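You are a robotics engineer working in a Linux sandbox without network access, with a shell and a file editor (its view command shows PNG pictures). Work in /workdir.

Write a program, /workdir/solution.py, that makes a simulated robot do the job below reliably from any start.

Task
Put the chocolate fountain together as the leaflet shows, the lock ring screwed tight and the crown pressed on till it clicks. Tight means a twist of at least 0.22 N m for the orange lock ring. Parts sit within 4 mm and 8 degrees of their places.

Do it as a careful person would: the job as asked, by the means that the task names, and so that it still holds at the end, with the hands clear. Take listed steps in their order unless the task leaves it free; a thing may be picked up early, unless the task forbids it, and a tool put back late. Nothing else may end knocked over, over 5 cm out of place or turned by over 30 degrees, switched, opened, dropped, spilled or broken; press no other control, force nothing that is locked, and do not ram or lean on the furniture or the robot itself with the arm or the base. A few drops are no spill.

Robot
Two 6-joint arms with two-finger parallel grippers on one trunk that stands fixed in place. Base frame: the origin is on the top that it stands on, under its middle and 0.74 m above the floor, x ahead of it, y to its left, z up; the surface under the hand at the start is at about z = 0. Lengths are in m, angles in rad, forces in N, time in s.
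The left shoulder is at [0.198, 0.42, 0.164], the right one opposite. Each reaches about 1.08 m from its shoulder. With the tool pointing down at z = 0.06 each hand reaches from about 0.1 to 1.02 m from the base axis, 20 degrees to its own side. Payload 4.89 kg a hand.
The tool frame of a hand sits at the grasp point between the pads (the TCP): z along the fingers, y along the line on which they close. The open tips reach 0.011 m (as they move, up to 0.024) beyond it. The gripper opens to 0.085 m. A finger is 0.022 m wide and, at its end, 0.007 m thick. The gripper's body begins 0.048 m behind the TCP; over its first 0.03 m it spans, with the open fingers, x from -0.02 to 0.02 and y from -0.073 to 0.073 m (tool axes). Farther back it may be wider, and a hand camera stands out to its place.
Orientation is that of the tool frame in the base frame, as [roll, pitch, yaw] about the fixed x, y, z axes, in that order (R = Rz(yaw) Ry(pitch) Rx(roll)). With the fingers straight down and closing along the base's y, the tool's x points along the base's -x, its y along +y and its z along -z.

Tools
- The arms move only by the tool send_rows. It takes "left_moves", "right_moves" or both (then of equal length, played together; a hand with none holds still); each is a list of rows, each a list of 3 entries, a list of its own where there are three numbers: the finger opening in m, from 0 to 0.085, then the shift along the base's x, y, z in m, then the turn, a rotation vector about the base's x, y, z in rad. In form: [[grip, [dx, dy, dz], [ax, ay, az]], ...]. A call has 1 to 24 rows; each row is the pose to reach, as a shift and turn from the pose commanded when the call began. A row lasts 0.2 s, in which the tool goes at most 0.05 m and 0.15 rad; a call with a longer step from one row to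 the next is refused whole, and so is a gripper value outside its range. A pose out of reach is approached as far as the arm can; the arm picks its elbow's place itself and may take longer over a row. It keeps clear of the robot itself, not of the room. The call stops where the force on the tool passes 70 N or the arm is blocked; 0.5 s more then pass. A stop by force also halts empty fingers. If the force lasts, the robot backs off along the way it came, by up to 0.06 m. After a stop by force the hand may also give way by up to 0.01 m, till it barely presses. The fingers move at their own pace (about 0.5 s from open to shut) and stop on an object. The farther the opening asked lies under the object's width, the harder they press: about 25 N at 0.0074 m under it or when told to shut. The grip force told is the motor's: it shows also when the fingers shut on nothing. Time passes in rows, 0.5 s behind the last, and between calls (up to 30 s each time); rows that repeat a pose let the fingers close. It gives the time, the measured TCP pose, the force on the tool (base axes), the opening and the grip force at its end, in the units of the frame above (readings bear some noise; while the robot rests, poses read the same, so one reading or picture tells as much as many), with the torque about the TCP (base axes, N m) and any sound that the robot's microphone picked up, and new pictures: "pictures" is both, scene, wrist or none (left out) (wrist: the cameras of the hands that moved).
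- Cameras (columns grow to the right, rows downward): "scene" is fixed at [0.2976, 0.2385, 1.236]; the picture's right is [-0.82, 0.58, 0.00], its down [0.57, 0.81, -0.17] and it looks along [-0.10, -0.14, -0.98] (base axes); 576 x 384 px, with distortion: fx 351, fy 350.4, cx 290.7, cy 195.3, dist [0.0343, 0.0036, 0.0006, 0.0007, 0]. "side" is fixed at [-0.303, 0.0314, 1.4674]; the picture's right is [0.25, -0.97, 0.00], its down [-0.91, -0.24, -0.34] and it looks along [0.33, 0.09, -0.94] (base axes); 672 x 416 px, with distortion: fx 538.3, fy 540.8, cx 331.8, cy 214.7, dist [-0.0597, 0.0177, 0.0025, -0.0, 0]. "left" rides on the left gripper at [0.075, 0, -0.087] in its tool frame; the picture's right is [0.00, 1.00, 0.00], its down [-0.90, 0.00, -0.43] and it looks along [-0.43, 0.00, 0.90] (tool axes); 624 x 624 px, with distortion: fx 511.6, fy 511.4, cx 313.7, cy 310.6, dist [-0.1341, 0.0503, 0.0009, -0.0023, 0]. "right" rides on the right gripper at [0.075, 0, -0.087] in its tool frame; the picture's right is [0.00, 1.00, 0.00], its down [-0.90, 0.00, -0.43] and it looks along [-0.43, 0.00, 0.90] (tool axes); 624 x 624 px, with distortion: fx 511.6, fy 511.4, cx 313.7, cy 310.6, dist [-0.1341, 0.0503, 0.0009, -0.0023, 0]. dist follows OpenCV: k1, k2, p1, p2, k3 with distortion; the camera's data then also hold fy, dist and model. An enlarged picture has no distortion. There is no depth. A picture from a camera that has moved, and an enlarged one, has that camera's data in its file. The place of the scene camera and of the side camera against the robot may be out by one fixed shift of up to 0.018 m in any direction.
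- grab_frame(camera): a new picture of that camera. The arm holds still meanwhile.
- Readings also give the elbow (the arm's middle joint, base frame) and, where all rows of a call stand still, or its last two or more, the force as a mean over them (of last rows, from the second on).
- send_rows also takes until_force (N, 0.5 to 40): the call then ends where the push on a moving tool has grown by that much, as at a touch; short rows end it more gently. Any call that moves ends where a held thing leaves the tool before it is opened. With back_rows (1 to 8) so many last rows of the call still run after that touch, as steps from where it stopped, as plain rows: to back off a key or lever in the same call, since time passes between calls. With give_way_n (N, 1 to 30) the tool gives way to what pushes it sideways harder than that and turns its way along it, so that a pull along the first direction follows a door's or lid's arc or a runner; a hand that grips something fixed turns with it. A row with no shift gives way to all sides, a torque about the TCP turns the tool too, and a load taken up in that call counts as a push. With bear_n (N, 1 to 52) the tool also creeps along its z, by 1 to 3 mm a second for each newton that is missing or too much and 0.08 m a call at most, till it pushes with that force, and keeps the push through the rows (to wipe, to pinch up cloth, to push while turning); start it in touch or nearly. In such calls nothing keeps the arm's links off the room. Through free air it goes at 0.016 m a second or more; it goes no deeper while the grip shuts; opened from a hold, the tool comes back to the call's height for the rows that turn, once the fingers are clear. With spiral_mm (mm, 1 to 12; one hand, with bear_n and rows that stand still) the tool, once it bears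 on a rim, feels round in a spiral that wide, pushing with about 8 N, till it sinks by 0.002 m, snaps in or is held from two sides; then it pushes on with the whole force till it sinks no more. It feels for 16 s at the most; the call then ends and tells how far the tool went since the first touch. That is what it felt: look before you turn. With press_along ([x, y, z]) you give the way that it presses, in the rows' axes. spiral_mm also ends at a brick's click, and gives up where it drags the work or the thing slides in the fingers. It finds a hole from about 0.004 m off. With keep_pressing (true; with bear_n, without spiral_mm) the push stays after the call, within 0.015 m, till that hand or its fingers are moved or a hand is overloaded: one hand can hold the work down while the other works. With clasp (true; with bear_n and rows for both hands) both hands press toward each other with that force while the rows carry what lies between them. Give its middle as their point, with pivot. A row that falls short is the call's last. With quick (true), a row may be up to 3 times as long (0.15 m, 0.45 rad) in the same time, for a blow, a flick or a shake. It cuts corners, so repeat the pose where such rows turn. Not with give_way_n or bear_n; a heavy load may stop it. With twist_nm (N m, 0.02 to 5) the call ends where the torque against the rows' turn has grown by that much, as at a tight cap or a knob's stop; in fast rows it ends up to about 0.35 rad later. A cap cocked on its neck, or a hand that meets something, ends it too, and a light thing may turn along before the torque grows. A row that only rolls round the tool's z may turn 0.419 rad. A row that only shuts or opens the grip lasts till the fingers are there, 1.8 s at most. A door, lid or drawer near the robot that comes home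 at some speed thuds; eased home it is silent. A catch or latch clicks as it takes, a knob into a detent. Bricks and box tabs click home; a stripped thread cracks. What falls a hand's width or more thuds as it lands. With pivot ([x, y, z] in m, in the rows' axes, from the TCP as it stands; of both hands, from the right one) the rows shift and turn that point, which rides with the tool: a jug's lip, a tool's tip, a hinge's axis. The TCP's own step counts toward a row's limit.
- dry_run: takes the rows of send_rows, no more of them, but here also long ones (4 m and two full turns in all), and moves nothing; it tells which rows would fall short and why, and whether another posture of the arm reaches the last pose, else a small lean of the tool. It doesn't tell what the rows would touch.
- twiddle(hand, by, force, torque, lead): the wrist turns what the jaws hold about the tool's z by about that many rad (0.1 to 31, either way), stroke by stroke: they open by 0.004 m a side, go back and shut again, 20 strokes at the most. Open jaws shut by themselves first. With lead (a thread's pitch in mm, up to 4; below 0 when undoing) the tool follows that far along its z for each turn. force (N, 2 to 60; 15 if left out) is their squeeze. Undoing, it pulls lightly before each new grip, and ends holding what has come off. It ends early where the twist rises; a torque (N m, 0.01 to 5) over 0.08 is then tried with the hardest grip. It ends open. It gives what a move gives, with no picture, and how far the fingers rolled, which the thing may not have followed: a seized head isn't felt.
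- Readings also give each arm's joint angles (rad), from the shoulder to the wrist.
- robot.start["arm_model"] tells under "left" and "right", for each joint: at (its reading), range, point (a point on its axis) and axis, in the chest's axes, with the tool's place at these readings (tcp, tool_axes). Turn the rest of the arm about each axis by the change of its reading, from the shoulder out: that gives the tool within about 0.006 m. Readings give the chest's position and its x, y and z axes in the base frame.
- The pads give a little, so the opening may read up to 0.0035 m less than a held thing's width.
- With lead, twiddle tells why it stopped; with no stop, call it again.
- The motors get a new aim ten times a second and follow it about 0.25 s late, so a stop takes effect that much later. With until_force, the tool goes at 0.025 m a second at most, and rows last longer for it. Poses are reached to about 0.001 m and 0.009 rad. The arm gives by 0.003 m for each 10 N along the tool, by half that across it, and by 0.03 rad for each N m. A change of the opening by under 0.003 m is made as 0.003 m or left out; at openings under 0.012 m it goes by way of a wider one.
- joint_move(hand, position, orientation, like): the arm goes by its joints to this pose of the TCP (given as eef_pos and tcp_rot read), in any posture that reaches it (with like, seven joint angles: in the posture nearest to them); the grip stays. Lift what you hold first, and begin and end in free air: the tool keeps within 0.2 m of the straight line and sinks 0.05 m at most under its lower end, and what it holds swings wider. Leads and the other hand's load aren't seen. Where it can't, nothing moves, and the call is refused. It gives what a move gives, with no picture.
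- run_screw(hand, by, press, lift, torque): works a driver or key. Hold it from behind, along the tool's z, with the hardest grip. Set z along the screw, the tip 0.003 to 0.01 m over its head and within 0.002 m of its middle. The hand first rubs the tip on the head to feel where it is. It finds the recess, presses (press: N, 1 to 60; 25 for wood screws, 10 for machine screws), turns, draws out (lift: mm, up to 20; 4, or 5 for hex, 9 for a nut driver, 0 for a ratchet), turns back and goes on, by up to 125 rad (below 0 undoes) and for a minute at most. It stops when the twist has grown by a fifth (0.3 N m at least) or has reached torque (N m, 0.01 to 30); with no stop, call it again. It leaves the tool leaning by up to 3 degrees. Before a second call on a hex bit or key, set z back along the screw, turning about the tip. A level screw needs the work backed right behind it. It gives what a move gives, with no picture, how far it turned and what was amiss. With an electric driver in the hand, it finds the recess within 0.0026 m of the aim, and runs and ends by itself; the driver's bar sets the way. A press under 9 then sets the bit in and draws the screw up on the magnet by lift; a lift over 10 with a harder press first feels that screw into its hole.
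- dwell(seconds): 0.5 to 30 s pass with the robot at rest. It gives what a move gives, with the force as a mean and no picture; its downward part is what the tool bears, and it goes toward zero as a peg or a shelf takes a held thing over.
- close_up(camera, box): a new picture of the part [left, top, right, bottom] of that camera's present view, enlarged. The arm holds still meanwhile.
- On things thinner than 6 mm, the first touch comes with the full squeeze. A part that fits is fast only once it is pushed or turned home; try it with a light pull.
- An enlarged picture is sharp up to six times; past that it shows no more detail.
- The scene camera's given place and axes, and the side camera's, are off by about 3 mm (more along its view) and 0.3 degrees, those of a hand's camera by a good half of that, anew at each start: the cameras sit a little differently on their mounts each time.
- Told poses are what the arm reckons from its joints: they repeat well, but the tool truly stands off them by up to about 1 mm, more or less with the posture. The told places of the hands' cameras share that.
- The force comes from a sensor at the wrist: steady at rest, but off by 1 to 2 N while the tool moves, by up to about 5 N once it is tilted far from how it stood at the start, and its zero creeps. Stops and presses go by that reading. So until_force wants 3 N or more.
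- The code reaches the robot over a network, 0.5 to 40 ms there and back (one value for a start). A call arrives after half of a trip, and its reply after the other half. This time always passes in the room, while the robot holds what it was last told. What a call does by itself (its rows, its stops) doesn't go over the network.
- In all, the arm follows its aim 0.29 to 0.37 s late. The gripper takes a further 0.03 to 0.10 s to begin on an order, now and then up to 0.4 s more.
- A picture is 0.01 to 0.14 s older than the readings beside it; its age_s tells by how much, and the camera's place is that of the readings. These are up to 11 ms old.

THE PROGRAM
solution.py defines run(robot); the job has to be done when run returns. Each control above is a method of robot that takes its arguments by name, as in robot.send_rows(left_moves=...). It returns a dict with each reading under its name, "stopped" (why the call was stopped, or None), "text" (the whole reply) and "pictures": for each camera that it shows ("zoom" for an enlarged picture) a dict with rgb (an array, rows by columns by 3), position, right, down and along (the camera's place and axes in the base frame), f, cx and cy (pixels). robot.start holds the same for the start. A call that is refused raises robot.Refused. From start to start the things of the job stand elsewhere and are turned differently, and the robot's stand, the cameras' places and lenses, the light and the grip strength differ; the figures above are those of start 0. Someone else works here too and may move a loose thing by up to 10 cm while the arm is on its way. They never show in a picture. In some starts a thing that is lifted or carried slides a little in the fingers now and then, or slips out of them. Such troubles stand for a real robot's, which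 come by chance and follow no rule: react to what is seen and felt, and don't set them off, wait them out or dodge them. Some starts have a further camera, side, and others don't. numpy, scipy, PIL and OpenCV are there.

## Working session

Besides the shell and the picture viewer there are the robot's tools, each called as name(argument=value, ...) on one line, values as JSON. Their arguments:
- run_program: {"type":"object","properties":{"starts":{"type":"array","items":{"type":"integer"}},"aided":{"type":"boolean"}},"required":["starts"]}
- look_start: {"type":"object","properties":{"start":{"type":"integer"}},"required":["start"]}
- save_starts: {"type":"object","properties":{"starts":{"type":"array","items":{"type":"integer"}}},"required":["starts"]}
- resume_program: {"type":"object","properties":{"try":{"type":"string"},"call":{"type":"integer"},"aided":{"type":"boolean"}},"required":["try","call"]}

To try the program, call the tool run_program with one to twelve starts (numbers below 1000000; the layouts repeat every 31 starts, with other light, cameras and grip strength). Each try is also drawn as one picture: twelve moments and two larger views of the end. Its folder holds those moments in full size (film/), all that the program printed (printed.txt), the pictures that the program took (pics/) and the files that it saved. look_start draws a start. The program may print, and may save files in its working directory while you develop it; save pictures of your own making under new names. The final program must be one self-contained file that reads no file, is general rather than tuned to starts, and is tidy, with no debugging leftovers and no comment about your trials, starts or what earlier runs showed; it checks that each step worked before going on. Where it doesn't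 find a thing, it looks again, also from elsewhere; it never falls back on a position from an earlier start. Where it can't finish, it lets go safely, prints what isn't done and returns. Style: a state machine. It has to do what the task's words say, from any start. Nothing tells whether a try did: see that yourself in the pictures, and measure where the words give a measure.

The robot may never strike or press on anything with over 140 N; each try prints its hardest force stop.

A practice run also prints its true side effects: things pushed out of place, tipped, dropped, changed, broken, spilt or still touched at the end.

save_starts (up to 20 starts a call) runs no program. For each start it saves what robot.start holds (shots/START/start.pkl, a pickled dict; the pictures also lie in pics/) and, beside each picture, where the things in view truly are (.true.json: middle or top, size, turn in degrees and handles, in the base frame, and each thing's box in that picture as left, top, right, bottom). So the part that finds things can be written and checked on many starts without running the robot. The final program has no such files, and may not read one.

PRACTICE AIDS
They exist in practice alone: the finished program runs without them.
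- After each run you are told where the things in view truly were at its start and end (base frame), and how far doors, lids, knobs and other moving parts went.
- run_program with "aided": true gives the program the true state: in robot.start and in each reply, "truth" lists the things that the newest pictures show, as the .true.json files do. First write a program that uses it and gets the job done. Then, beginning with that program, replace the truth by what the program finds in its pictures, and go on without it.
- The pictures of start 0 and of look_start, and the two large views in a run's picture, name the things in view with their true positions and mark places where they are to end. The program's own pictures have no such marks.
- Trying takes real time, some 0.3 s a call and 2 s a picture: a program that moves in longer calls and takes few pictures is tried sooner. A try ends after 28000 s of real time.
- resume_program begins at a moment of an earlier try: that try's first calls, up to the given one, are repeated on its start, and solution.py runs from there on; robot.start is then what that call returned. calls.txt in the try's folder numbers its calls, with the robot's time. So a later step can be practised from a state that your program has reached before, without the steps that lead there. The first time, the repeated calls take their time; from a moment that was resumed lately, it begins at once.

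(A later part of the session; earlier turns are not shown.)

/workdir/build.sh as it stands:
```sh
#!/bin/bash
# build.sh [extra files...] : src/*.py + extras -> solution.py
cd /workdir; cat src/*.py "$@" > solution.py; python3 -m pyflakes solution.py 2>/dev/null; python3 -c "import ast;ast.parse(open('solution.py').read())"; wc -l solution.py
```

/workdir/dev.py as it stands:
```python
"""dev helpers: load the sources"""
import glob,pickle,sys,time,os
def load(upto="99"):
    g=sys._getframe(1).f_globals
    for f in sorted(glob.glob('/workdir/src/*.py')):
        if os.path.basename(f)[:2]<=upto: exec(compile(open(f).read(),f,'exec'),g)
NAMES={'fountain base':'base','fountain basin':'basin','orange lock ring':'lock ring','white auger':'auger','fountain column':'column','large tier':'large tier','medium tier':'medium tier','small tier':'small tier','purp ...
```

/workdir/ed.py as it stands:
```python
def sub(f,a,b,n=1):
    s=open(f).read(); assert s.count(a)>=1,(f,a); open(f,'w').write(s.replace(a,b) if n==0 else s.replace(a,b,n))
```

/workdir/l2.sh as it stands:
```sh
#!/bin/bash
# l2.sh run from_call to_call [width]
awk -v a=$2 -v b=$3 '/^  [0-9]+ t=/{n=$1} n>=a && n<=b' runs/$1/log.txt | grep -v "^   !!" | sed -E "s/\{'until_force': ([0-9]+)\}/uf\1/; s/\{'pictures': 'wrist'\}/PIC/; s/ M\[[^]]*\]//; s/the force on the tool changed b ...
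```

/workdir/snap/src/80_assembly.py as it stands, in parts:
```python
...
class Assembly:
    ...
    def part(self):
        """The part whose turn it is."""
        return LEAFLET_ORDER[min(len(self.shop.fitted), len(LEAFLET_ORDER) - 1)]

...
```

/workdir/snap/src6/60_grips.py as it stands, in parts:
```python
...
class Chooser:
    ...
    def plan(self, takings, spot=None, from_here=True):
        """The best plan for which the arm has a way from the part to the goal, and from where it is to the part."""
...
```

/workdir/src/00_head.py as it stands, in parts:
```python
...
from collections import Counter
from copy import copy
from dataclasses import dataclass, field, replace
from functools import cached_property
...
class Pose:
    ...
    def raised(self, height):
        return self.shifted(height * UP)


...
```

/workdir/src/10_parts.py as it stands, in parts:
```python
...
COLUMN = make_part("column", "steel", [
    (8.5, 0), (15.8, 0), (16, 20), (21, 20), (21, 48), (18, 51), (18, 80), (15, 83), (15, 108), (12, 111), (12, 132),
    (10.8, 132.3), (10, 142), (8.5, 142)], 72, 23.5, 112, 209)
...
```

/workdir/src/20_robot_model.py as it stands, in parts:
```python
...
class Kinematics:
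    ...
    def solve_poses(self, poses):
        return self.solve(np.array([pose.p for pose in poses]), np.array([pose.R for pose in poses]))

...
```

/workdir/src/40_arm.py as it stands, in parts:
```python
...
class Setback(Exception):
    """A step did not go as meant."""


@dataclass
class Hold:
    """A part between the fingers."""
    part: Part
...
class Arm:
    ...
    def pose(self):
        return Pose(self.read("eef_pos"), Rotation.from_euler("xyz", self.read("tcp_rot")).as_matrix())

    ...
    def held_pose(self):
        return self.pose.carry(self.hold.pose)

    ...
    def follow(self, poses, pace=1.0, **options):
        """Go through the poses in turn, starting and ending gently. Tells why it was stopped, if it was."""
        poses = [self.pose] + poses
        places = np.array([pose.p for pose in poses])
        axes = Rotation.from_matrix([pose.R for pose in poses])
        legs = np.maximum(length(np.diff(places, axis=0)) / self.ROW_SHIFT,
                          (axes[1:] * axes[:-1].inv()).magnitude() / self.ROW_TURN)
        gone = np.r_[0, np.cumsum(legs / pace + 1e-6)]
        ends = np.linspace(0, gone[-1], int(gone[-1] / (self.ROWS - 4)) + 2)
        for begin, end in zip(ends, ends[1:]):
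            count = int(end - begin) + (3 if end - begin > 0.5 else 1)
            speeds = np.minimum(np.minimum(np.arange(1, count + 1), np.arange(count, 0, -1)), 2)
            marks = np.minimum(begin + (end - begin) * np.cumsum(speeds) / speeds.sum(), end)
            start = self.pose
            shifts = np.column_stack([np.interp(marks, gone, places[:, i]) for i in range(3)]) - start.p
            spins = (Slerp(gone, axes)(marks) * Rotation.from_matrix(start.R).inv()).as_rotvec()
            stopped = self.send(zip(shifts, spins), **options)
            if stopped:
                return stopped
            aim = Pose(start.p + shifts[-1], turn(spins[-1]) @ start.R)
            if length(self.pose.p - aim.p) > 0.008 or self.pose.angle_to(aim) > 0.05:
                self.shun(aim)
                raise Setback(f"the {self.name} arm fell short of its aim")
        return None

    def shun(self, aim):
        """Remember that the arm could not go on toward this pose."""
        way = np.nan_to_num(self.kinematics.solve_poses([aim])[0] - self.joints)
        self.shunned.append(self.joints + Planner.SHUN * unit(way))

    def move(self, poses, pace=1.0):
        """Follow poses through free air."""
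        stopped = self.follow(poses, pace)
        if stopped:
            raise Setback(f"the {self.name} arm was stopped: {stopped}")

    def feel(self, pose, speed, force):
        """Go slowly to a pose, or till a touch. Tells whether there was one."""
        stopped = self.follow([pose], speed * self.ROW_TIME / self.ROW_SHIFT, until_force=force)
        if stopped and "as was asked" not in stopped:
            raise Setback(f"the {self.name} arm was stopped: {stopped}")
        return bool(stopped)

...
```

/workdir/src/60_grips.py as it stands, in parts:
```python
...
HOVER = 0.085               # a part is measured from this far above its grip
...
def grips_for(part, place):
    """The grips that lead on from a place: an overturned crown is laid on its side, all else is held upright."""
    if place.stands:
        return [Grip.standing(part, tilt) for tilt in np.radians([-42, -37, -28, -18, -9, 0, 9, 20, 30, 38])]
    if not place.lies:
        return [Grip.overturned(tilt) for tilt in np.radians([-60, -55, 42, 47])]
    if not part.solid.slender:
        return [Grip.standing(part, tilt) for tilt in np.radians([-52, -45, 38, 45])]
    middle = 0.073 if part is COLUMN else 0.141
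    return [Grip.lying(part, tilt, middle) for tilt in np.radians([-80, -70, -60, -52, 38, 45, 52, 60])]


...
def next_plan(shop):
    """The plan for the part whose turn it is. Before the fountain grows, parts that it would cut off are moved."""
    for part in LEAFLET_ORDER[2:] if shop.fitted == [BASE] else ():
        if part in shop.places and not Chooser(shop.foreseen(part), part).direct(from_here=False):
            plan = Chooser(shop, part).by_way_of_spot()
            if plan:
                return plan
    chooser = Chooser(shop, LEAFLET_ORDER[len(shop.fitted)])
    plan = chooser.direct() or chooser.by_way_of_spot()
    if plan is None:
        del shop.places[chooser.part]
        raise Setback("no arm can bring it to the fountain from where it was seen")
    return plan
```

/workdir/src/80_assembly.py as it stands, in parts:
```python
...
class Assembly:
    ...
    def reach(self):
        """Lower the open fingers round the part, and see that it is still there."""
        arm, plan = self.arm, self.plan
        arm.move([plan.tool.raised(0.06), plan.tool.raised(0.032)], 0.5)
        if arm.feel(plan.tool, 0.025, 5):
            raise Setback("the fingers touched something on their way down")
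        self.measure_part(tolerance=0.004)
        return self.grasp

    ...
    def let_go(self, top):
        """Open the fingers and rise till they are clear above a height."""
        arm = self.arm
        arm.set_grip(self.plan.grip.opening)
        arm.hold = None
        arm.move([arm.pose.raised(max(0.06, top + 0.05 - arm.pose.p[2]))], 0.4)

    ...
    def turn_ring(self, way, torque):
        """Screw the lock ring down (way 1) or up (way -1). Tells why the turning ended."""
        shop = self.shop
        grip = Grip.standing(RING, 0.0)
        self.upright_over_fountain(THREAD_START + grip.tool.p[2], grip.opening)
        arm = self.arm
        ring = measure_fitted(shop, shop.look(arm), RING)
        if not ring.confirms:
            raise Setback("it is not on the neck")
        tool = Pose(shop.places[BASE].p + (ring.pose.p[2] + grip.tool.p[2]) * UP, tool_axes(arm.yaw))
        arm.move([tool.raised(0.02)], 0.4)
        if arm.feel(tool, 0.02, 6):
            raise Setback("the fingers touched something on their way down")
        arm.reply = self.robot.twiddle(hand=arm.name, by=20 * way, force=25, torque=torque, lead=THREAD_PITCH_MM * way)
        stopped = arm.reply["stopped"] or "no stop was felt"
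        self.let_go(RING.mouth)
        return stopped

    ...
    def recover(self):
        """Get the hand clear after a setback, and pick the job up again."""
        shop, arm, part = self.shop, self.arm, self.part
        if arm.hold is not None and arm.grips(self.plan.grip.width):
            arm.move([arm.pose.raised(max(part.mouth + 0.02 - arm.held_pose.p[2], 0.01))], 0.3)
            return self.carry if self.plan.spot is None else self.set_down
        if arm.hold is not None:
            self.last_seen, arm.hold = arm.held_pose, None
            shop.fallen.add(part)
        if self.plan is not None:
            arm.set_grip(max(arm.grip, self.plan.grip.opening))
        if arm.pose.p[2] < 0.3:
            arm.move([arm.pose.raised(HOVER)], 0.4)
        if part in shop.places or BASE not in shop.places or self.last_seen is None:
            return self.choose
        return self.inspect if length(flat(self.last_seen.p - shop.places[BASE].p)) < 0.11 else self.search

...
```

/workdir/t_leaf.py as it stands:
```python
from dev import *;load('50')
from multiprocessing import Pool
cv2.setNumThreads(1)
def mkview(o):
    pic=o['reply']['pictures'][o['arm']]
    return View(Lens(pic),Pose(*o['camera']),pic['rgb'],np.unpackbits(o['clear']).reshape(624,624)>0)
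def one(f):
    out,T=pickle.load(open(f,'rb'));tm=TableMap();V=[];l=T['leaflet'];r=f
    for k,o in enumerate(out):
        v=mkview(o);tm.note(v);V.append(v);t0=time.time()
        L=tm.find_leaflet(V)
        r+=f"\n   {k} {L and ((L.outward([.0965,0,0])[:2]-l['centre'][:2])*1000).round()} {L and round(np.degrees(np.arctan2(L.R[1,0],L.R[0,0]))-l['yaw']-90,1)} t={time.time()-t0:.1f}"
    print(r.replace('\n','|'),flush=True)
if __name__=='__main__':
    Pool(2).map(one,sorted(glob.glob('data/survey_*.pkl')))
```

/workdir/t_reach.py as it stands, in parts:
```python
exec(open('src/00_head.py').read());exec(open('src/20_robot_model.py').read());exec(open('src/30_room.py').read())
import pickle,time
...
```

```bash
cd /workdir && python3 - <<'E'
from ed import sub
sub('src/60_grips.py',"middle = 0.073 if part is COLUMN else 0.141","middle = 0.073 if part is COLUMN else 0.145")
sub('src/40_arm.py','''    def feel(self, pose, speed, force):''','''    def rise(self, height, pace):
        """Go straight up by a height, or as far as the arm gets."""
        poses = [self.pose.raised(rise) for rise in np.linspace(0, height, 11)[1:]]
        reachable = np.isfinite(self.kinematics.solve_poses(poses)[:, 0]).cumprod().sum()
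        if reachable:
            with suppress(FellShort):
                self.move(poses[:reachable], pace)

    def descend(self, pose, speed, force):
        """Lower the open fingers round something, touching nothing."""
        if self.feel(pose, speed, force):
            self.shun(pose)
            raise Setback("the fingers touched something on their way down")

    def feel(self, pose, speed, force):''')
sub('src/40_arm.py','''    """A step did not go as meant."""
''','''    """A step did not go as meant."""


class FellShort(Setback):
    """An arm did not get to where it was sent."""
''')
sub('src/40_arm.py','''raise Setback(f"the {self.name} arm fell short of its aim")''','''raise FellShort(f"the {self.name} arm fell short of its aim")''')
sub('src/00_head.py',"from copy import copy\n","from contextlib import suppress\nfrom copy import copy\n")
sub('src/80_assembly.py','''        if arm.feel(plan.tool, 0.025, 5):
            raise Setback("the fingers touched something on their way down")
''','''        arm.descend(plan.tool, 0.025, 5)
''')
sub('src/80_assembly.py','''        if arm.feel(tool, 0.02, 6):
            raise Setback("the fingers touched something on their way down")
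''','''        arm.descend(tool, 0.02, 6)
''')
sub('src/80_assembly.py','''        arm.move([arm.pose.raised(max(0.06, top + 0.05 - arm.pose.p[2]))], 0.4)''','''        arm.rise(max(0.06, top + 0.05 - arm.pose.p[2]), 0.4)''')
sub('src/80_assembly.py','''            arm.move([arm.pose.raised(max(part.mouth + 0.02 - arm.held_pose.p[2], 0.01))], 0.3)''','''            arm.rise(max(part.mouth + 0.02 - arm.held_pose.p[2], 0.01), 0.3)''')
sub('src/80_assembly.py','''            arm.move([arm.pose.raised(HOVER)], 0.4)''','''            arm.rise(HOVER, 0.4)''')
sub('src/60_grips.py','''        del shop.places[chooser.part]
''','''        del shop.places[chooser.part]
        for arm in shop.arms:
            arm.shunned.clear()
''')
E
cat ed.py; cat fake.py | head -60; ./l2.sh 024_start4 150 200 190 | grep -v "fit#" | head -60
```

```text
def sub(f,a,b,n=1):
    s=open(f).read(); assert s.count(a)>=1,(f,a); open(f,'w').write(s.replace(a,b) if n==0 else s.replace(a,b,n))
"""kinematics-only stand-in for the robot (dev): moves exactly, checks the row limits"""
import numpy as np,pickle,copy
from scipy.spatial.transform import Rotation as Rot
class Fake:
    class Refused(Exception): pass
    def __init__(s,start,Kin):
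        s.start=pickle.load(open(f'/workdir/shots/{start}/start.pkl','rb'));s.r=dict(s.start);s.t=0;s.calls=0
        s.K={h:Kin(s.start['arm_model'][h]) for h in('left','right')}
    def send_rows(s,left_moves=None,right_moves=None,**kw):
        h='left' if left_moves else 'right';rows=left_moves or right_moves;assert 1<=len(rows)<=24
        d=np.array([[0,0,0]]+[r[1] for r in rows]);w=Rot.from_rotvec([[0,0,0]]+[r[2] for r in rows])
        assert np.linalg.norm(np.diff(d,axis=0),axis=1).max()<=.05 and (w[1:]*w[:-1].inv()).magnitude().max()<=.15,(np.linalg.norm(np.diff(d,axis=0),axis=1).max(),(w[1:]*w[:-1].inv()).magnitude().max())
        r=s.r=dict(s.r);p=np.array(r[h+'_eef_pos'])+d;R=w*Rot.from_euler('xyz',r[h+'_tcp_rot'])
        q=s.K[h].solve(p,R.as_matrix())
        if np.isnan(q[1:]).any(): print('   FAKE: NaN rows',np.isnan(q[:,0]).astype(int))
        r[h+'_eef_pos']=p[-1].tolist();r[h+'_tcp_rot']=R[-1].as_euler('xyz').tolist();r[h+'_joint angles']=np.insert(q[-1],2,0).tolist()
        r[h+'_grip_width']=rows[-1][0];r['stopped']=None;s.t+=.2*len(rows)+.5;r['time']=s.t;s.calls+=1
        if kw.get('pictures'): r=s.grab_frame(h)
        return r
    def grab_frame(s,camera):
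        r=dict(s.r);pic=dict(s.start['pictures'][camera]);pic['rgb']=np.full((624,624,3),(70,110,95),np.uint8);r['pictures']={camera:pic};return r
 150 t=431.6 r7 [60,[0.0,0.0,85.0]] -> [492.9,-452.4,129.2] [3.14,-0.738,2.028] F[-0.3,-1.6,1.3] w0.0599 g0.0 
== choose column 
== approach column right tilt 52 gap 0.012 at [ 0.493 -0.452 0.025] spot [0.45 0. 0. ]
 151 t=434.2 r1 [60,[0.2,0.3,-18.9]] -> [493.1,-451.7,110.2] [-3.138,-0.735,2.025] F[-0.8,-0.9,2.0] w0.0599 g0.0 
 152 t=435.1 r1 [60,[0.0,0.0,0.0]] PIC -> [493.1,-451.8,110.2] [-3.136,-0.733,2.024] F[-0.4,-0.9,1.9] w0.0599 g0.1 
== reach column 
 153 t=437.4 r5 [60,[-0.1,-0.3,-53.0]] -> [493.2,-451.8,57.2] [-3.141,-0.742,2.028] F[-0.2,-1.7,2.0] w0.0599 g0.1 
 154 t=439.1 r9 [60,[-0.2,-0.3,-32.0]] uf5 -> [493.1,-451.7,43.7] [3.136,-0.737,2.032] F[-0.9,-0.9,1.4] w0.0599 g0.0 stopped in row 6 (right hand): TOUCH
PRINT column: the fingers touched something on their way down
== recover column 
 155 t=440.2 r2 [60,[0.0,0.0,0.0]] -> [493.1,-451.7,44.0] [3.14,-0.74,2.03] F[-1.0,-1.0,1.4] w0.0599 g0.0 
 156 t=442.4 r7 [60,[0.0,0.0,85.0]] -> [493.0,-451.9,128.9] [3.141,-0.74,2.028] F[0.2,-1.2,1.4] w0.0599 g0.1 
== choose column 
== approach column right tilt 52 gap 0.012 at [ 0.493 -0.452 0.025] spot [0.45 0. 0. ]
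 157 t=444.9 r1 [60,[-0.0,-0.2,-18.7]] -> [493.3,-452.1,110.8] [-3.142,-0.742,2.028] F[-0.1,-1.3,1.1] w0.0599 g0.0 
 158 t=445.8 r1 [60,[0.0,0.0,0.0]] PIC -> [493.2,-452.0,110.8] [3.141,-0.74,2.028] F[-0.3,-1.1,1.4] w0.0599 g0.1 
== reach column 
 159 t=447.9 r5 [60,[-0.2,-0.0,-53.5]] -> [493.2,-452.0,56.8] [-3.136,-0.733,2.033] F[0.3,-1.0,2.1] w0.0599 g0.1 
 160 t=449.7 r9 [60,[-0.2,-0.0,-31.5]] uf5 -> [492.7,-451.8,42.1] [3.133,-0.726,2.033] F[-0.9,-1.3,1.5] w0.0599 g0.1 stopped in row 7 (right hand): TOUCH
PRINT column: the fingers touched something on their way down
== recover column 
 161 t=450.8 r2 [60,[0.0,0.0,0.0]] -> [493.0,-452.5,42.6] [3.137,-0.728,2.032] F[-0.5,-1.2,1.0] w0.0599 g0.0 
 162 t=452.9 r7 [60,[0.0,0.0,85.0]] -> [493.0,-452.3,127.5] [3.137,-0.728,2.032] F[-0.3,-1.3,1.2] w0.0599 g0.1 
== choose column 
== approach column right tilt 52 gap 0.012 at [ 0.493 -0.452 0.025] spot [0.45 0. 0. ]
 163 t=455.6 r1 [60,[0.0,0.3,-17.2]] -> [493.3,-452.6,110.6] [3.141,-0.742,2.028] F[-0.6,-1.4,1.7] w0.0599 g0.0 
 164 t=456.4 r1 [60,[0.0,0.0,0.0]] PIC -> [493.2,-452.6,110.7] [-3.142,-0.74,2.028] F[-0.7,-1.1,2.2] w0.0599 g0.1 
== reach column 
 165 t=458.6 r5 [60,[-0.1,0.4,-53.3]] -> [492.9,-451.5,57.2] [-3.142,-0.74,2.028] F[-0.2,-1.4,1.7] w0.0599 g0.1 
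 166 t=460.4 r9 [60,[0.2,-0.7,-31.8]] uf5 -> [492.9,-451.6,43.0] [3.14,-0.738,2.03] F[-0.3,-1.6,1.4] w0.0599 g0.0 stopped in row 6 (right hand): TOUCH
PRINT column: the fingers touched something on their way down
== recover column 
 167 t=461.5 r2 [60,[0.0,0.0,0.0]] -> [492.9,-451.6,43.1] [3.141,-0.74,2.028] F[-0.4,-1.3,1.2] w0.0599 g0.0 
 168 t=463.6 r7 [60,[0.0,0.0,85.0]] -> [492.7,-452.2,128.2] [3.141,-0.74,2.028] F[-0.2,-1.5,0.9] w0.0599 g0.1 
== choose column 
== approach column right tilt 52 gap 0.012 at [ 0.493 -0.452 0.025] spot [0.45 0. 0. ]
 169 t=466.2 r1 [60,[0.4,0.0,-17.8]] -> [493.0,-452.3,110.4] [-3.136,-0.733,2.025] F[-0.4,-1.4,2.3] w0.0599 g0.1 
 170 t=467.1 r1 [60,[0.0,0.0,0.0]] PIC -> [493.0,-452.3,110.4] [-3.136,-0.733,2.025] F[-0.4,-1.2,1.7] w0.0599 g0.1 
== reach column 
 171 t=469.3 r5 [60,[0.1,0.3,-53.4]] -> [493.2,-451.7,56.8] [3.141,-0.74,2.028] F[-0.2,-1.5,2.0] w0.0599 g0.2 
 172 t=471.1 r9 [60,[-0.1,-0.3,-31.8]] uf5 -> [493.1,-451.6,43.2] [3.14,-0.738,2.03] F[-1.1,-0.8,1.6] w0.0599 g0.1 stopped in row 6 (right hand): TOUCH
PRINT column: the fingers touched something on their way down
== recover column 
 173 t=472.2 r2 [60,[0.0,0.0,0.0]] -> [493.0,-451.6,43.3] [-3.141,-0.74,2.028] F[-0.6,-1.2,1.7] w0.0599 g0.1 
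 174 t=474.3 r7 [60,[0.0,0.0,85.0]] -> [493.0,-451.8,128.0] [-3.141,-0.74,2.028] F[-0.7,-1.2,0.9] w0.0599 g0.1 
== choose column 
== approach column right tilt 52 gap 0.012 at [ 0.493 -0.452 0.025] spot [0.45 0. 0. ]
 175 t=477.0 r1 [60,[0.1,-0.2,-17.9]] -> [493.2,-451.8,110.8] [3.141,-0.742,2.028] F[-0.7,-1.2,2.1] w0.0599 g0.1 
 176 t=477.9 r1 [60,[0.0,0.0,0.0]] PIC -> [493.2,-451.8,110.8] [-3.141,-0.74,2.028] F[-0.8,-1.1,1.9] w0.0599 g0.2 
== reach column 
 177 t=480.1 r5 [60,[-0.2,-0.4,-53.6]] -> [493.2,-452.6,57.0] [-3.141,-0.74,2.028] F[0.5,-1.0,2.0] w0.0599 g0.1 
 178 t=481.9 r9 [60,[-0.2,0.4,-31.8]] uf5 -> [493.5,-452.7,42.6] [3.128,-0.735,2.046] F[-0.3,-0.9,1.9] w0.0599 g0.1 stopped in row 6 (right hand): TOUCH
PRINT column: the fingers touched something on their way down
== recover column 
 179 t=483.0 r2 [60,[0.0,0.0,0.0]] -> [493.4,-452.6,42.7] [3.129,-0.736,2.044] F[-0.5,-0.9,1.4] w0.0599 g0.1 
 180 t=485.1 r7 [60,[0.0,0.0,85.0]] -> [493.3,-452.6,127.6] [3.129,-0.735,2.044] F[-1.0,-1.6,1.1] w0.0599 g0.1 
== choose column 
== approach column right tilt 52 gap 0.012 at [ 0.493 -0.452 0.025] spot [0.45 0. 0. ]
 181 t=487.5 r1 [60,[-0.3,0.4,-17.4]] -> [492.8,-451.7,110.6] [-3.136,-0.733,2.025] F[-0.4,-1.7,1.6] w0.0599 g0.1 
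 182 t=488.4 r1 [60,[0.0,0.0,0.0]] PIC -> [493.0,-451.9,110.6] [-3.136,-0.731,2.025] F[-0.1,-1.6,1.8] w0.0599 g0.0 
```

```bash
cd /workdir && export OMP_NUM_THREADS=1; time python3 t_plan.py 2>&1 | sort -n | cut -c1-230; cat dev_fault.py
```

```text
 0 | bas l-18 | loc l-37 | aug l +9 | col l+20 | lar l-37 | med l -9 | sma r-18 | cro l -9 22s 
 1 | bas l -9 | loc l-18 | aug l +9 | col r +0 | lar r-37 | med r -9 | sma r-37 | cro l-28 21s 
 2 | bas l-18 | loc l -9 | aug l +9 | col l +9 | lar l-37 | med l -9 | sma r-18 | cro l -9 20s 
 3 | bas l-18 | loc l -9 | aug l +9 | col l+30 | lar r-37 | med r -9 | sma r-28 | cro r -9 21s 
 4 | bas l -9 | loc l-18 | aug l +9 | col l +9 | lar r-37 | med r -9 | sma r-18 | cro l -9 20s 
 5 | bas l-18 | loc l -9 | aug l +9 | col l +9 | lar l-37 | med l -9 | sma r-28 | cro r -9 21s 
 6 | bas l -9 | loc l-28 | aug l +9 | col l +9 | lar l-37 | med l -9 | sma r-18 | cro r -9 21s 
 7 | bas l -9 | loc l-28 | aug l +9 | col l +9 | lar r-37 | med r -9 | sma r-37 | cro l -9 20s 
 8 | bas l -9 | loc l-42 | aug l +0 | col l +9 | lar l-37 | med l -9 | sma l -9 | cro l -9 20s 
 9 | bas l-18 | loc l -9 | aug l +9 | col l +9 | lar l-37 | med l -9 | sma r -9 | cro r -9 20s 
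10 | loc l-28 via [0.4  0.15] | bas l-18 | loc l -9 | aug l +9 | col l+20 | lar l-37 | med l -9 | sma r -9 b-5 | cro r -9 b-5 27s 
11 | bas l -9 | loc l-37 | aug l +9 | col l +9 | lar r-37 | med r -9 | sma r-18 | cro l -9 20s 
12 | bas l -9 | loc l-28 | aug l +9 | col l +9 | lar l-37 | med l -9 | sma r -9 | cro l-18 20s 
13 | bas l-28 | loc l-28 | aug l +9 | col l +9 | lar l-37 | med l -9 | sma r-28 | cro r -9 21s 
14 | bas l -9 | loc l -9 | aug l +9 | col l +9 | lar l-37 | med l -9 | sma r -9 | cro l -9 21s 
15 | bas l -9 | loc l -9 | aug l +9 | col l +9 | lar l-37 | med r -9 | sma r -9 | cro r -9 21s 
16 | bas r -9 | loc l -9 | aug l +9 | col l +9 | lar r-37 | med r-18 | sma r -9 | cro r-18 20s 
17 | bas l -9 | loc l-28 | aug l +9 | col l +9 | lar l-37 | med l -9 | sma l +0 | cro l -9 20s 
18 | col r+60 1.0/0.0 via [0.5 0. ] | bas r -9 | loc r -9 | aug r +9 | col r +9 | lar r-37 | med r -9 | sma r-18 | cro l-28 26s 
19 | bas l -9 | loc l-18 | aug l +9 | col l +9 | lar l-37 | med l -9 | sma r-28 | cro l-37 22s 
20 | bas l -9 | loc l -9 | aug l +9 | col l +9 | lar l-37 | med l -9 | sma r-18 | cro r -9 21s 
21 | bas l -9 | loc l -9 | aug l +9 | col l +9 | lar l-37 | med l -9 | sma r -9 | cro r -9 21s 
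22 | bas l -9 | loc l -9 | aug l +9 | col l +9 | lar l-37 | med l -9 | sma r -9 | cro l -9 22s 
23 | bas l-18 | loc l-37 | aug l +9 | col l +9 | lar l-37 | med l -9 | sma r -9 | cro r -9 21s 
24 | bas l -9 | loc l -9 | aug l +9 | col l +0 | lar l-37 | med r -9 | sma r-28 | cro l-28 21s 
25 | bas l -9 | loc l-18 | aug l +9 | col l +9 | lar l-37 | med l -9 | sma r-28 | cro l -9 21s 
26 | bas l -9 | loc l-37 | aug l +9 | col l +9 | lar l-37 | med l -9 | sma r -9 | cro r -9 22s 
27 | bas l-18 | loc l-42 | aug l +9 | col l +9 | lar l-37 | med l -9 | sma r-18 | cro l -9 20s 
28 | bas l-18 | loc l -9 | aug l +9 | col l +9 | lar l-37 | med l -9 | sma r -9 | cro r -9 23s 
29 | loc l-42 via [0.45 0.  ] | cro l-18 via [0.25 0.15] | bas l -9 | loc l -9 | aug l +9 | col l +9 | lar l-37 | med l +0 | sma r-28 b35 | cro r -9 b35 56s 
30 | bas l -9 | loc l -9 | aug l +9 | col l +9 | lar l-37 | med l -9 | sma l -9 | cro l -9 20s 


# ======== fault injection (dev only)
_FA = {}
def _once(key):
    if key in _FA.get('todo', ()): _FA['todo'].remove(key); _print('INJECT', key, 'call', _R[0].n); return True
_grasp = Assembly.grasp
def _grasp2(self):
    nxt = _grasp(self); arm, part, rng = self.arm, self.part, _FA['rng']
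    if _once('drop ' + part.name):
        shop = self.shop; here = arm.held_pose.p; ch = Chooser(shop, part)
        spots = ch.free_spots(0.05); spot = spots[np.argmin(length(spots - flat(here)))]
        lo, hi = {AUGER: (0.1, 0.3), COLUMN: (0.1, 0.4), CROWN: (0.8, 1.2), RING: (0.9, 1.2)}.get(part, (0, 0.1))
        goals = []
        for _ in range(200):
            tool = arm.hold.tool_for(np.zeros(3), rng.uniform(0, 6.3)); R = turn(rng.choice([-1, 1]) * rng.uniform(lo, hi) * tool.R[:, 1])
            goals.append(Pose(spot + rng.uniform(.06, .14) * UP, R).carry(tool))
        goals = [g for g, c in zip(goals, shop.planner(arm).clearance_of(goals)) if c > 0.01][:10]
        try: shop.travel(arm, goals)
        except Setback: _print('no way to drop'); return nxt
        arm.set_grip(self.plan.grip.opening); arm.stand(3); arm.set_grip(0)
        raise Setback('injected slip')
    return nxt
_grasp2.__name__ = 'grasp'; Assembly.grasp = _grasp2
_feel = Arm.feel
def _feel2(self, pose, speed, force):
    if force == 12 and _once('no click'): return True
    return _feel(self, pose, speed, force)
Arm.feel = _feel2
_insert = Assembly.insert
def _insert2(self):
    if _once('off ' + self.part.name):
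        self.shop.places[BASE] = self.shop.places[BASE].shifted(3.5 * MM * circle(7)[_FA['rng'].integers(7)])
    return _insert(self)
_insert2.__name__ = 'insert'; Assembly.insert = _insert2
_inspect = Assembly.inspect
def _inspect2(self):
    part = self.part; nxt = _inspect(self)
    if part in self.shop.fitted:
        if part is RING and _once('loosen'): self.shop.fitted.pop(); self.secured = True; self.last_seen = self.shop.places[BASE]; return self.loosen
        if _once('astray ' + part.name):
            self.shop.fitted.pop(); self.shop.places[part] = self.last_seen = self.shop.places[BASE].raised(part.seat); raise Setback('injected astray')
    return nxt
_inspect2.__name__ = 'inspect'; Assembly.inspect = _inspect2
_run2 = run
def run(robot):
    _FA['rng'] = rng = np.random.default_rng(int(robot.start['pictures']['left']['rgb'].sum()))
    _FA['todo'] = FAULTS(rng); _print(_FA['todo']); _run2(robot)
real	5m54.480s
user	11m20.079s
sys	0m0.897s
```

```bash
cd /workdir && cat > /tmp/f.py <<'E'
def FAULTS(rng):
    names = ['basin', 'lock ring', 'auger', 'column', 'large tier', 'medium tier', 'small tier', 'crown']
    return ['drop auger', 'no click', 'off ' + rng.choice(names), 'astray ' + rng.choice(['basin', 'auger', 'column', 'large tier', 'medium tier', 'small tier'])]
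E
./build.sh dev_log.py dev_fault.py /tmp/f.py
```

```text
2286 solution.py
```

run_program(starts=[1,2,3,4,5,7,9,13], aided=true)

```text
start 1: the program ran to its end; ended at 817 s after 298 calls; force stops 0; side effects: none; picture: runs/026_start1/film.png
truly, at the start (base frame, m): fountain base middle [0.238, 0.095, 0.046], turned 60.0 degrees; fountain basin middle [0.344, 0.343, 0.016], turned 153.0 degrees; white auger middle [0.479, -0.062, 0.082], turned -86.0 degrees; fountain column middle [0.259, -0.238, 0.071], turned 139.0 degrees; large tier middle [0.213, -0.122, 0.018], turned -91.0 degrees; medium tier middle [0.365, -0.346, 0.017], turned 174.0 degrees; small tier middle [0.062, -0.275, 0.015], turned -16.0 degrees; orange lock ring middle [0.198, 0.55, 0.007], turned 44.0 degrees; purple crown middle [0.078, 0.235, 0.012], turned 20.0 degrees; milk pan middle [0.63, -0.46, 0.049], turned -90.0 degrees; leaflet middle [0.643, 0.143, 0.133], turned -95.0 degrees; drying block middle [0.476, -0.026, 0.015], turned -86.0 degrees
truly, at the end (base frame, m): fountain base middle [0.237, 0.097, 0.046], turned 55.0 degrees; fountain basin middle [0.237, 0.096, 0.071], turned 98.0 degrees; white auger middle [0.237, 0.097, 0.134], turned 108.0 degrees; fountain column middle [0.237, 0.097, 0.143], turned -176.0 degrees; large tier middle [0.237, 0.097, 0.121], turned -77.0 degrees; medium tier middle [0.237, 0.097, 0.154], turned -111.0 degrees; small tier middle [0.237, 0.097, 0.184], turned -45.0 degrees; orange lock ring middle [0.237, 0.097, 0.084], turned -88.0 degrees; purple crown middle [0.237, 0.097, 0.216], turned 21.0 degrees
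['drop auger', 'no click', 'off auger', 'astray medium tier']
basin: fitted, -0.1 mm and 0.1 degrees off its seat
lock ring: fitted, -0.8 mm and 0.4 degrees off its seat
auger: no arm can bring it to the fountain from where it was seen
INJECT drop auger call 93
auger: injected slip
auger: the right arm was stopped: stopped in row 5 (right hand): the held thing left the tool; the commanded pose is now the measured one
INJECT off auger call 167
auger: fitted, -1.1 mm and 0.2 degrees off its seat
column: fitted, +0.3 mm and 0.2 degrees off its seat
large tier: fitted, +0.8 mm and 0.5 degrees off its seat
medium tier: fitted, +0.4 mm and 0.2 degrees off its seat
INJECT astray medium tier call 233
medium tier: injected astray
medium tier: fitted, +0.3 mm and 0.2 degrees off its seat
small tier: fitted, +0.7 mm and 0.8 degrees off its seat
INJECT no click call 283
crown: fitted, +0.4 mm and 0.5 degrees off its seat
The fountain is put together.

start 2: the program ran to its end; ended at 521 s after 164 calls; force stops 0; side effects: none; picture: runs/026_start2/film.png
truly, at the start (base frame, m): fountain base middle [0.283, 0.055, 0.046], turned -95.0 degrees; fountain basin middle [0.053, 0.217, 0.016], turned 127.0 degrees; white auger middle [0.388, -0.153, 0.082], turned -98.0 degrees; fountain column middle [0.399, 0.235, 0.071], turned 121.0 degrees; large tier middle [0.233, -0.141, 0.018], turned -94.0 degrees; medium tier middle [0.458, -0.318, 0.017], turned -31.0 degrees; small tier middle [0.253, -0.344, 0.015], turned 18.0 degrees; orange lock ring middle [0.327, 0.351, 0.007], turned -168.0 degrees; purple crown middle [0.389, 0.549, 0.012], turned 147.0 degrees; milk pan middle [0.63, -0.46, 0.049], turned -90.0 degrees; leaflet middle [0.588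, 0.14, 0.133], turned -79.0 degrees; drying block middle [0.393, -0.118, 0.015], turned -98.0 degrees
truly, at the end (base frame, m): fountain base middle [0.282, 0.056, 0.046], turned -96.0 degrees; fountain basin middle [0.282, 0.055, 0.071], turned 141.0 degrees; white auger middle [0.591, -0.142, 0.008], turned 94.0 degrees; fountain column middle [0.399, 0.235, 0.071], turned 121.0 degrees; large tier middle [0.233, -0.141, 0.018], turned -94.0 degrees; medium tier middle [0.458, -0.318, 0.017], turned -31.0 degrees; small tier middle [0.253, -0.344, 0.015], turned 18.0 degrees; orange lock ring middle [0.282, 0.056, 0.084], turned 126.0 degrees; purple crown middle [0.389, 0.549, 0.012], turned 147.0 degrees
['drop auger', 'no click', 'off column', 'astray basin']
basin: fitted, +0.5 mm and 0.1 degrees off its seat
INJECT astray basin call 40
basin: injected astray
basin: fitted, +0.3 mm and 0.0 degrees off its seat
lock ring: fitted, +0.0 mm and 0.6 degrees off its seat
INJECT drop auger call 93
auger: injected slip
auger: it is not where it was
auger: no arm can bring it to the fountain from where it was seen
auger: no arm can bring it to the fountain from where it was seen
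auger: no arm can bring it to the fountain from where it was seen
auger: no arm can bring it to the fountain from where it was seen
auger: no arm can bring it to the fountain from where it was seen
auger: no arm can bring it to the fountain from where it was seen
auger: no arm can bring it to the fountain from where it was seen
auger: no arm can bring it to the fountain from where it was seen
auger: no arm can bring it to the fountain from where it was seen
Not done: auger, column, large tier, medium tier, small tier, crown

start 3: the program ran to its end; ended at 514 s after 188 calls; force stops 0; side effects: none; picture: runs/026_start3/film.png
truly, at the start (base frame, m): fountain base middle [0.314, -0.042, 0.046], turned -52.0 degrees; fountain basin middle [0.111, 0.209, 0.016], turned 57.0 degrees; white auger middle [0.439, -0.349, 0.082], turned -95.0 degrees; fountain column middle [0.11, -0.187, 0.071], turned 61.0 degrees; large tier middle [0.303, -0.285, 0.018], turned -170.0 degrees; medium tier middle [0.409, -0.497, 0.017], turned 110.0 degrees; small tier middle [0.224, -0.477, 0.015], turned -60.0 degrees; orange lock ring middle [0.415, 0.243, 0.007], turned -85.0 degrees; purple crown middle [0.465, -0.069, 0.012], turned 6.0 degrees; milk pan middle [0.68, -0.61, 0.049], turned -90.0 degrees; leaflet middle [0.665, -0.021, 0.133], turned -82.0 degrees; drying block middle [0.443, -0.314, 0.015], turned -95.0 degrees
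truly, at the end (base frame, m): fountain base middle [0.314, -0.042, 0.046], turned -54.0 degrees; fountain basin middle [0.314, -0.042, 0.071], turned 55.0 degrees; white auger middle [0.464, -0.186, 0.008], turned 124.0 degrees; fountain column middle [0.11, -0.187, 0.071], turned 61.0 degrees; large tier middle [0.303, -0.285, 0.018], turned -170.0 degrees; medium tier middle [0.409, -0.497, 0.017], turned 110.0 degrees; small tier middle [0.224, -0.477, 0.015], turned -60.0 degrees; orange lock ring middle [0.314, -0.042, 0.084], turned -144.0 degrees; purple crown middle [0.465, -0.069, 0.012], turned 6.0 degrees
['drop auger', 'no click', 'off lock ring', 'astray column']
basin: fitted, +0.7 mm and 0.1 degrees off its seat
INJECT off lock ring call 51
lock ring: it stuck 9 mm above its seat
lock ring: fitted, +0.2 mm and 0.5 degrees off its seat
INJECT drop auger call 80
auger: injected slip
auger: the left arm was stopped: stopped in row 7 (left hand): the held thing left the tool; the commanded pose is now the measured one
auger: the left arm was stopped: stopped in row 10 (left hand): the held thing left the tool; the commanded pose is now the measured one
auger: the left arm was stopped: stopped in row 5 (left hand): the held thing left the tool; the commanded pose is now the measured one
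auger: the fingers touched something on their way down
auger: the fingers touched something on their way down
auger: the fingers touched something on their way down
auger: the fingers touched something on their way down
auger: the fingers touched something on their way down
auger: the fingers touched something on their way down
auger: it has moved
Not done: auger, column, large tier, medium tier, small tier, crown

start 4: the program ran to its end; ended at 617 s after 192 calls; force stops 0; side effects: none; picture: runs/026_start4/film.png
truly, at the start (base frame, m): fountain base middle [0.284, 0.05, 0.046], turned -56.0 degrees; fountain basin middle [0.288, 0.27, 0.016], turned -174.0 degrees; white auger middle [0.414, -0.244, 0.082], turned -83.0 degrees; fountain column middle [0.463, -0.337, 0.071], turned 141.0 degrees; large tier middle [0.273, -0.225, 0.018], turned 101.0 degrees; medium tier middle [0.362, -0.46, 0.017], turned 128.0 degrees; small tier middle [0.06, -0.205, 0.015], turned 125.0 degrees; orange lock ring middle [0.074, 0.2, 0.007], turned 36.0 degrees; purple crown middle [0.489, 0.231, 0.012], turned 29.0 degrees; leaflet middle [0.587, -0.066, 0.133], turned -83.0 degrees; milk pan middle [0.63, -0.56, 0.049], turned -90.0 degrees; drying block middle [0.41, -0.209, 0.015], turned -83.0 degrees
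truly, at the end (base frame, m): fountain base middle [0.284, 0.051, 0.046], turned -58.0 degrees; fountain basin middle [0.283, 0.051, 0.071], turned 156.0 degrees; white auger middle [0.496, -0.333, 0.008], turned -144.0 degrees; fountain column middle [0.463, -0.337, 0.071], turned 141.0 degrees; large tier middle [0.273, -0.225, 0.018], turned 101.0 degrees; medium tier middle [0.362, -0.46, 0.017], turned 128.0 degrees; small tier middle [0.06, -0.205, 0.015], turned 125.0 degrees; orange lock ring middle [0.284, 0.051, 0.084], turned 43.0 degrees; purple crown middle [0.489, 0.231, 0.012], turned 29.0 degrees; milk pan middle [0.63, -0.56, 0.049], turned -90.0 degrees
['drop auger', 'no click', 'off small tier', 'astray small tier']
basin: it is not where it was
basin: fitted, -0.6 mm and 0.1 degrees off its seat
lock ring: fitted, -0.3 mm and 0.5 degrees off its seat
INJECT drop auger call 81
auger: injected slip
auger: can't find the auger
auger: no arm can bring it to the fountain from where it was seen
auger: no arm can bring it to the fountain from where it was seen
auger: no arm can bring it to the fountain from where it was seen
auger: no arm can bring it to the fountain from where it was seen
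auger: no arm can bring it to the fountain from where it was seen
auger: no arm can bring it to the fountain from where it was seen
auger: no arm can bring it to the fountain from where it was seen
auger: no arm can bring it to the fountain from where it was seen
auger: no arm can bring it to the fountain from where it was seen
Not done: auger, column, large tier, medium tier, small tier, crown

start 5: the program ran to its end; ended at 551 s after 184 calls; force stops 0; side effects: none; picture: runs/026_start5/film.png
truly, at the start (base frame, m): fountain base middle [0.203, -0.004, 0.046], turned -69.0 degrees; fountain basin middle [0.125, 0.221, 0.016], turned -20.0 degrees; white auger middle [0.448, -0.246, 0.082], turned -98.0 degrees; fountain column middle [0.435, -0.005, 0.071], turned 178.0 degrees; large tier middle [0.28, -0.188, 0.018], turned 1.0 degrees; medium tier middle [0.41, -0.369, 0.017], turned 136.0 degrees; small tier middle [0.228, -0.404, 0.015], turned -175.0 degrees; orange lock ring middle [0.446, 0.278, 0.007], turned -11.0 degrees; purple crown middle [0.438, 0.074, 0.012], turned 86.0 degrees; milk pan middle [0.63, -0.56, 0.049], turned -90.0 degrees; leaflet middle [0.638, -0.086, 0.133], turned -88.0 degrees; drying block middle [0.453, -0.21, 0.015], turned -98.0 degrees
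truly, at the end (base frame, m): fountain base middle [0.202, -0.003, 0.046], turned -74.0 degrees; fountain basin middle [0.202, -0.003, 0.071], turned -45.0 degrees; white auger middle [0.533, -0.274, 0.008], turned 12.0 degrees; fountain column middle [0.435, -0.005, 0.071], turned 178.0 degrees; large tier middle [0.28, -0.188, 0.018], turned 1.0 degrees; medium tier middle [0.41, -0.369, 0.017], turned 136.0 degrees; small tier middle [0.228, -0.404, 0.015], turned -175.0 degrees; orange lock ring middle [0.202, -0.003, 0.084], turned -69.0 degrees; purple crown middle [0.438, 0.074, 0.012], turned 86.0 degrees; milk pan middle [0.63, -0.56, 0.049], turned -90.0 degrees
['drop auger', 'no click', 'off basin', 'astray basin']
basin: the left arm was stopped: stopped in row 6 (left hand): the held thing left the tool; the commanded pose is now the measured one
INJECT off basin call 50
basin: it stuck 37 mm above its seat
basin: fitted, -0.1 mm and 0.1 degrees off its seat
INJECT astray basin call 62
basin: injected astray
basin: fitted, -0.6 mm and 0.1 degrees off its seat
lock ring: fitted, -0.3 mm and 0.3 degrees off its seat
INJECT drop auger call 115
auger: injected slip
auger: no arm can bring it to the fountain from where it was seen
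auger: no arm can bring it to the fountain from where it was seen
auger: no arm can bring it to the fountain from where it was seen
auger: no arm can bring it to the fountain from where it was seen
auger: no arm can bring it to the fountain from where it was seen
auger: no arm can bring it to the fountain from where it was seen
auger: no arm can bring it to the fountain from where it was seen
auger: no arm can bring it to the fountain from where it was seen
auger: no arm can bring it to the fountain from where it was seen
auger: no arm can bring it to the fountain from where it was seen
Not done: auger, column, large tier, medium tier, small tier, crown

start 7: the program ran to its end; ended at 572 s after 174 calls; force stops 0; side effects: none; picture: runs/026_start7/film.png
truly, at the start (base frame, m): fountain base middle [0.282, -0.031, 0.046], turned -96.0 degrees; fountain basin middle [0.233, 0.219, 0.016], turned -149.0 degrees; white auger middle [0.446, -0.267, 0.082], turned -91.0 degrees; fountain column middle [0.416, 0.068, 0.071], turned -81.0 degrees; large tier middle [0.228, -0.209, 0.018], turned -82.0 degrees; medium tier middle [0.383, -0.429, 0.017], turned -168.0 degrees; small tier middle [0.188, -0.358, 0.015], turned -40.0 degrees; orange lock ring middle [0.243, 0.428, 0.007], turned 78.0 degrees; purple crown middle [0.433, 0.349, 0.012], turned -105.0 degrees; milk pan middle [0.63, -0.56, 0.049], turned -90.0 degrees; leaflet middle [0.616, 0.008, 0.133], turned -89.0 degrees; drying block middle [0.446, -0.231, 0.015], turned -91.0 degrees
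truly, at the end (base frame, m): fountain base middle [0.281, -0.03, 0.046], turned -101.0 degrees; fountain basin middle [0.281, -0.03, 0.071], turned 178.0 degrees; white auger middle [0.495, -0.253, 0.008], turned -179.0 degrees; fountain column middle [0.416, 0.068, 0.071], turned -81.0 degrees; large tier middle [0.228, -0.209, 0.018], turned -82.0 degrees; medium tier middle [0.383, -0.429, 0.017], turned -168.0 degrees; small tier middle [0.188, -0.358, 0.015], turned -40.0 degrees; orange lock ring middle [0.281, -0.03, 0.084], turned -10.0 degrees; purple crown middle [0.433, 0.349, 0.012], turned -105.0 degrees; milk pan middle [0.63, -0.56, 0.049], turned -90.0 degrees
['drop auger', 'no click', 'off crown', 'astray medium tier']
basin: fitted, +0.5 mm and 0.3 degrees off its seat
lock ring: fitted, +0.2 mm and 0.7 degrees off its seat
INJECT drop auger call 76
auger: injected slip
auger: the fingers touched something on their way down
auger: the fingers touched something on their way down
auger: the fingers touched something on their way down
auger: the fingers touched something on their way down
auger: the fingers touched something on their way down
auger: the fingers touched something on their way down
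auger: the fingers touched something on their way down
auger: the fingers touched something on their way down
auger: the fingers touched something on their way down
auger: the fingers touched something on their way down
Not done: auger, column, large tier, medium tier, small tier, crown

start 9: the program ran to its end; ended at 646 s after 234 calls; force stops 0; side effects: none; picture: runs/026_start9/film.png
truly, at the start (base frame, m): fountain base middle [0.326, 0.129, 0.046], turned 153.0 degrees; fountain basin middle [0.266, 0.401, 0.016], turned -147.0 degrees; white auger middle [0.472, -0.126, 0.082], turned -107.0 degrees; fountain column middle [0.483, 0.281, 0.071], turned 44.0 degrees; large tier middle [0.331, -0.075, 0.018], turned -114.0 degrees; medium tier middle [0.43, -0.283, 0.017], turned 124.0 degrees; small tier middle [0.151, -0.191, 0.015], turned 63.0 degrees; orange lock ring middle [0.516, 0.447, 0.007], turned -50.0 degrees; purple crown middle [0.498, 0.081, 0.012], turned 60.0 degrees; leaflet middle [0.676, 0.239, 0.133], turned -88.0 degrees; milk pan middle [0.68, -0.41, 0.049], turned -90.0 degrees; drying block middle [0.483, -0.092, 0.015], turned -107.0 degrees
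truly, at the end (base frame, m): fountain base middle [0.326, 0.13, 0.046], turned 149.0 degrees; fountain basin middle [0.326, 0.13, 0.071], turned 140.0 degrees; white auger middle [0.325, 0.13, 0.134], turned 48.0 degrees; fountain column middle [0.326, 0.13, 0.143], turned 14.0 degrees; large tier middle [0.326, 0.13, 0.121], turned -129.0 degrees; medium tier middle [0.326, 0.13, 0.154], turned 168.0 degrees; small tier middle [0.326, 0.13, 0.184], turned 78.0 degrees; orange lock ring middle [0.326, 0.13, 0.084], turned -104.0 degrees; purple crown middle [0.326, 0.13, 0.216], turned 74.0 degrees
['drop auger', 'no click', 'off medium tier', 'astray medium tier']
basin: the fingers touched something on their way down
basin: it is not where it was
basin: fitted, +0.3 mm and 0.1 degrees off its seat
lock ring: fitted, -0.2 mm and 0.5 degrees off its seat
INJECT drop auger call 85
auger: injected slip
auger: fitted, -1.0 mm and 1.7 degrees off its seat
column: fitted, +0.6 mm and 0.4 degrees off its seat
large tier: fitted, +0.7 mm and 0.3 degrees off its seat
INJECT off medium tier call 175
medium tier: fitted, +1.0 mm and 0.9 degrees off its seat
INJECT astray medium tier call 182
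medium tier: injected astray
medium tier: it is not where it was
medium tier: fitted, +0.8 mm and 0.8 degrees off its seat
small tier: fitted, +0.2 mm and 0.5 degrees off its seat
INJECT no click call 218
crown: fitted, -0.2 mm and 0.1 degrees off its seat
The fountain is put together.

start 13: the program ran to its end; ended at 516 s after 152 calls; force stops 0; side effects: none; picture: runs/026_start13/film.png
truly, at the start (base frame, m): fountain base middle [0.3, 0.128, 0.046], turned 105.0 degrees; fountain basin middle [0.264, 0.531, 0.016], turned -9.0 degrees; white auger middle [0.54, 0.023, 0.082], turned -53.0 degrees; fountain column middle [0.279, 0.306, 0.071], turned -85.0 degrees; large tier middle [0.229, -0.103, 0.018], turned 96.0 degrees; medium tier middle [0.494, -0.271, 0.017], turned -127.0 degrees; small tier middle [0.144, -0.264, 0.015], turned 99.0 degrees; orange lock ring middle [0.122, 0.259, 0.007], turned 116.0 degrees; purple crown middle [0.474, 0.203, 0.012], turned 154.0 degrees; drying block middle [0.519, 0.052, 0.015], turned -53.0 degrees; leaflet middle [0.698, 0.025, 0.133], turned -90.0 degrees; milk pan middle [0.68, -0.41, 0.049], turned -90.0 degrees
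truly, at the end (base frame, m): fountain base middle [0.299, 0.128, 0.046], turned 98.0 degrees; fountain basin middle [0.299, 0.128, 0.071], turned -90.0 degrees; white auger middle [0.388, 0.049, 0.008], turned 90.0 degrees; fountain column middle [0.279, 0.306, 0.071], turned -85.0 degrees; large tier middle [0.228, -0.103, 0.018], turned 97.0 degrees; medium tier middle [0.494, -0.271, 0.017], turned -127.0 degrees; small tier middle [0.144, -0.264, 0.015], turned 99.0 degrees; orange lock ring middle [0.299, 0.128, 0.084], turned 103.0 degrees; purple crown middle [0.474, 0.203, 0.012], turned 154.0 degrees
['drop auger', 'no click', 'off small tier', 'astray column']
basin: fitted, -0.0 mm and 0.1 degrees off its seat
lock ring: fitted, -0.3 mm and 0.6 degrees off its seat
auger: no arm can bring it to the fountain from where it was seen
INJECT drop auger call 91
auger: injected slip
auger: no arm can bring it to the fountain from where it was seen
auger: no arm can bring it to the fountain from where it was seen
auger: no arm can bring it to the fountain from where it was seen
auger: no arm can bring it to the fountain from where it was seen
auger: no arm can bring it to the fountain from where it was seen
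auger: no arm can bring it to the fountain from where it was seen
auger: no arm can bring it to the fountain from where it was seen
auger: no arm can bring it to the fountain from where it was seen
auger: no arm can bring it to the fountain from where it was seen
Not done: auger, column, large tier, medium tier, small tier, crown
```

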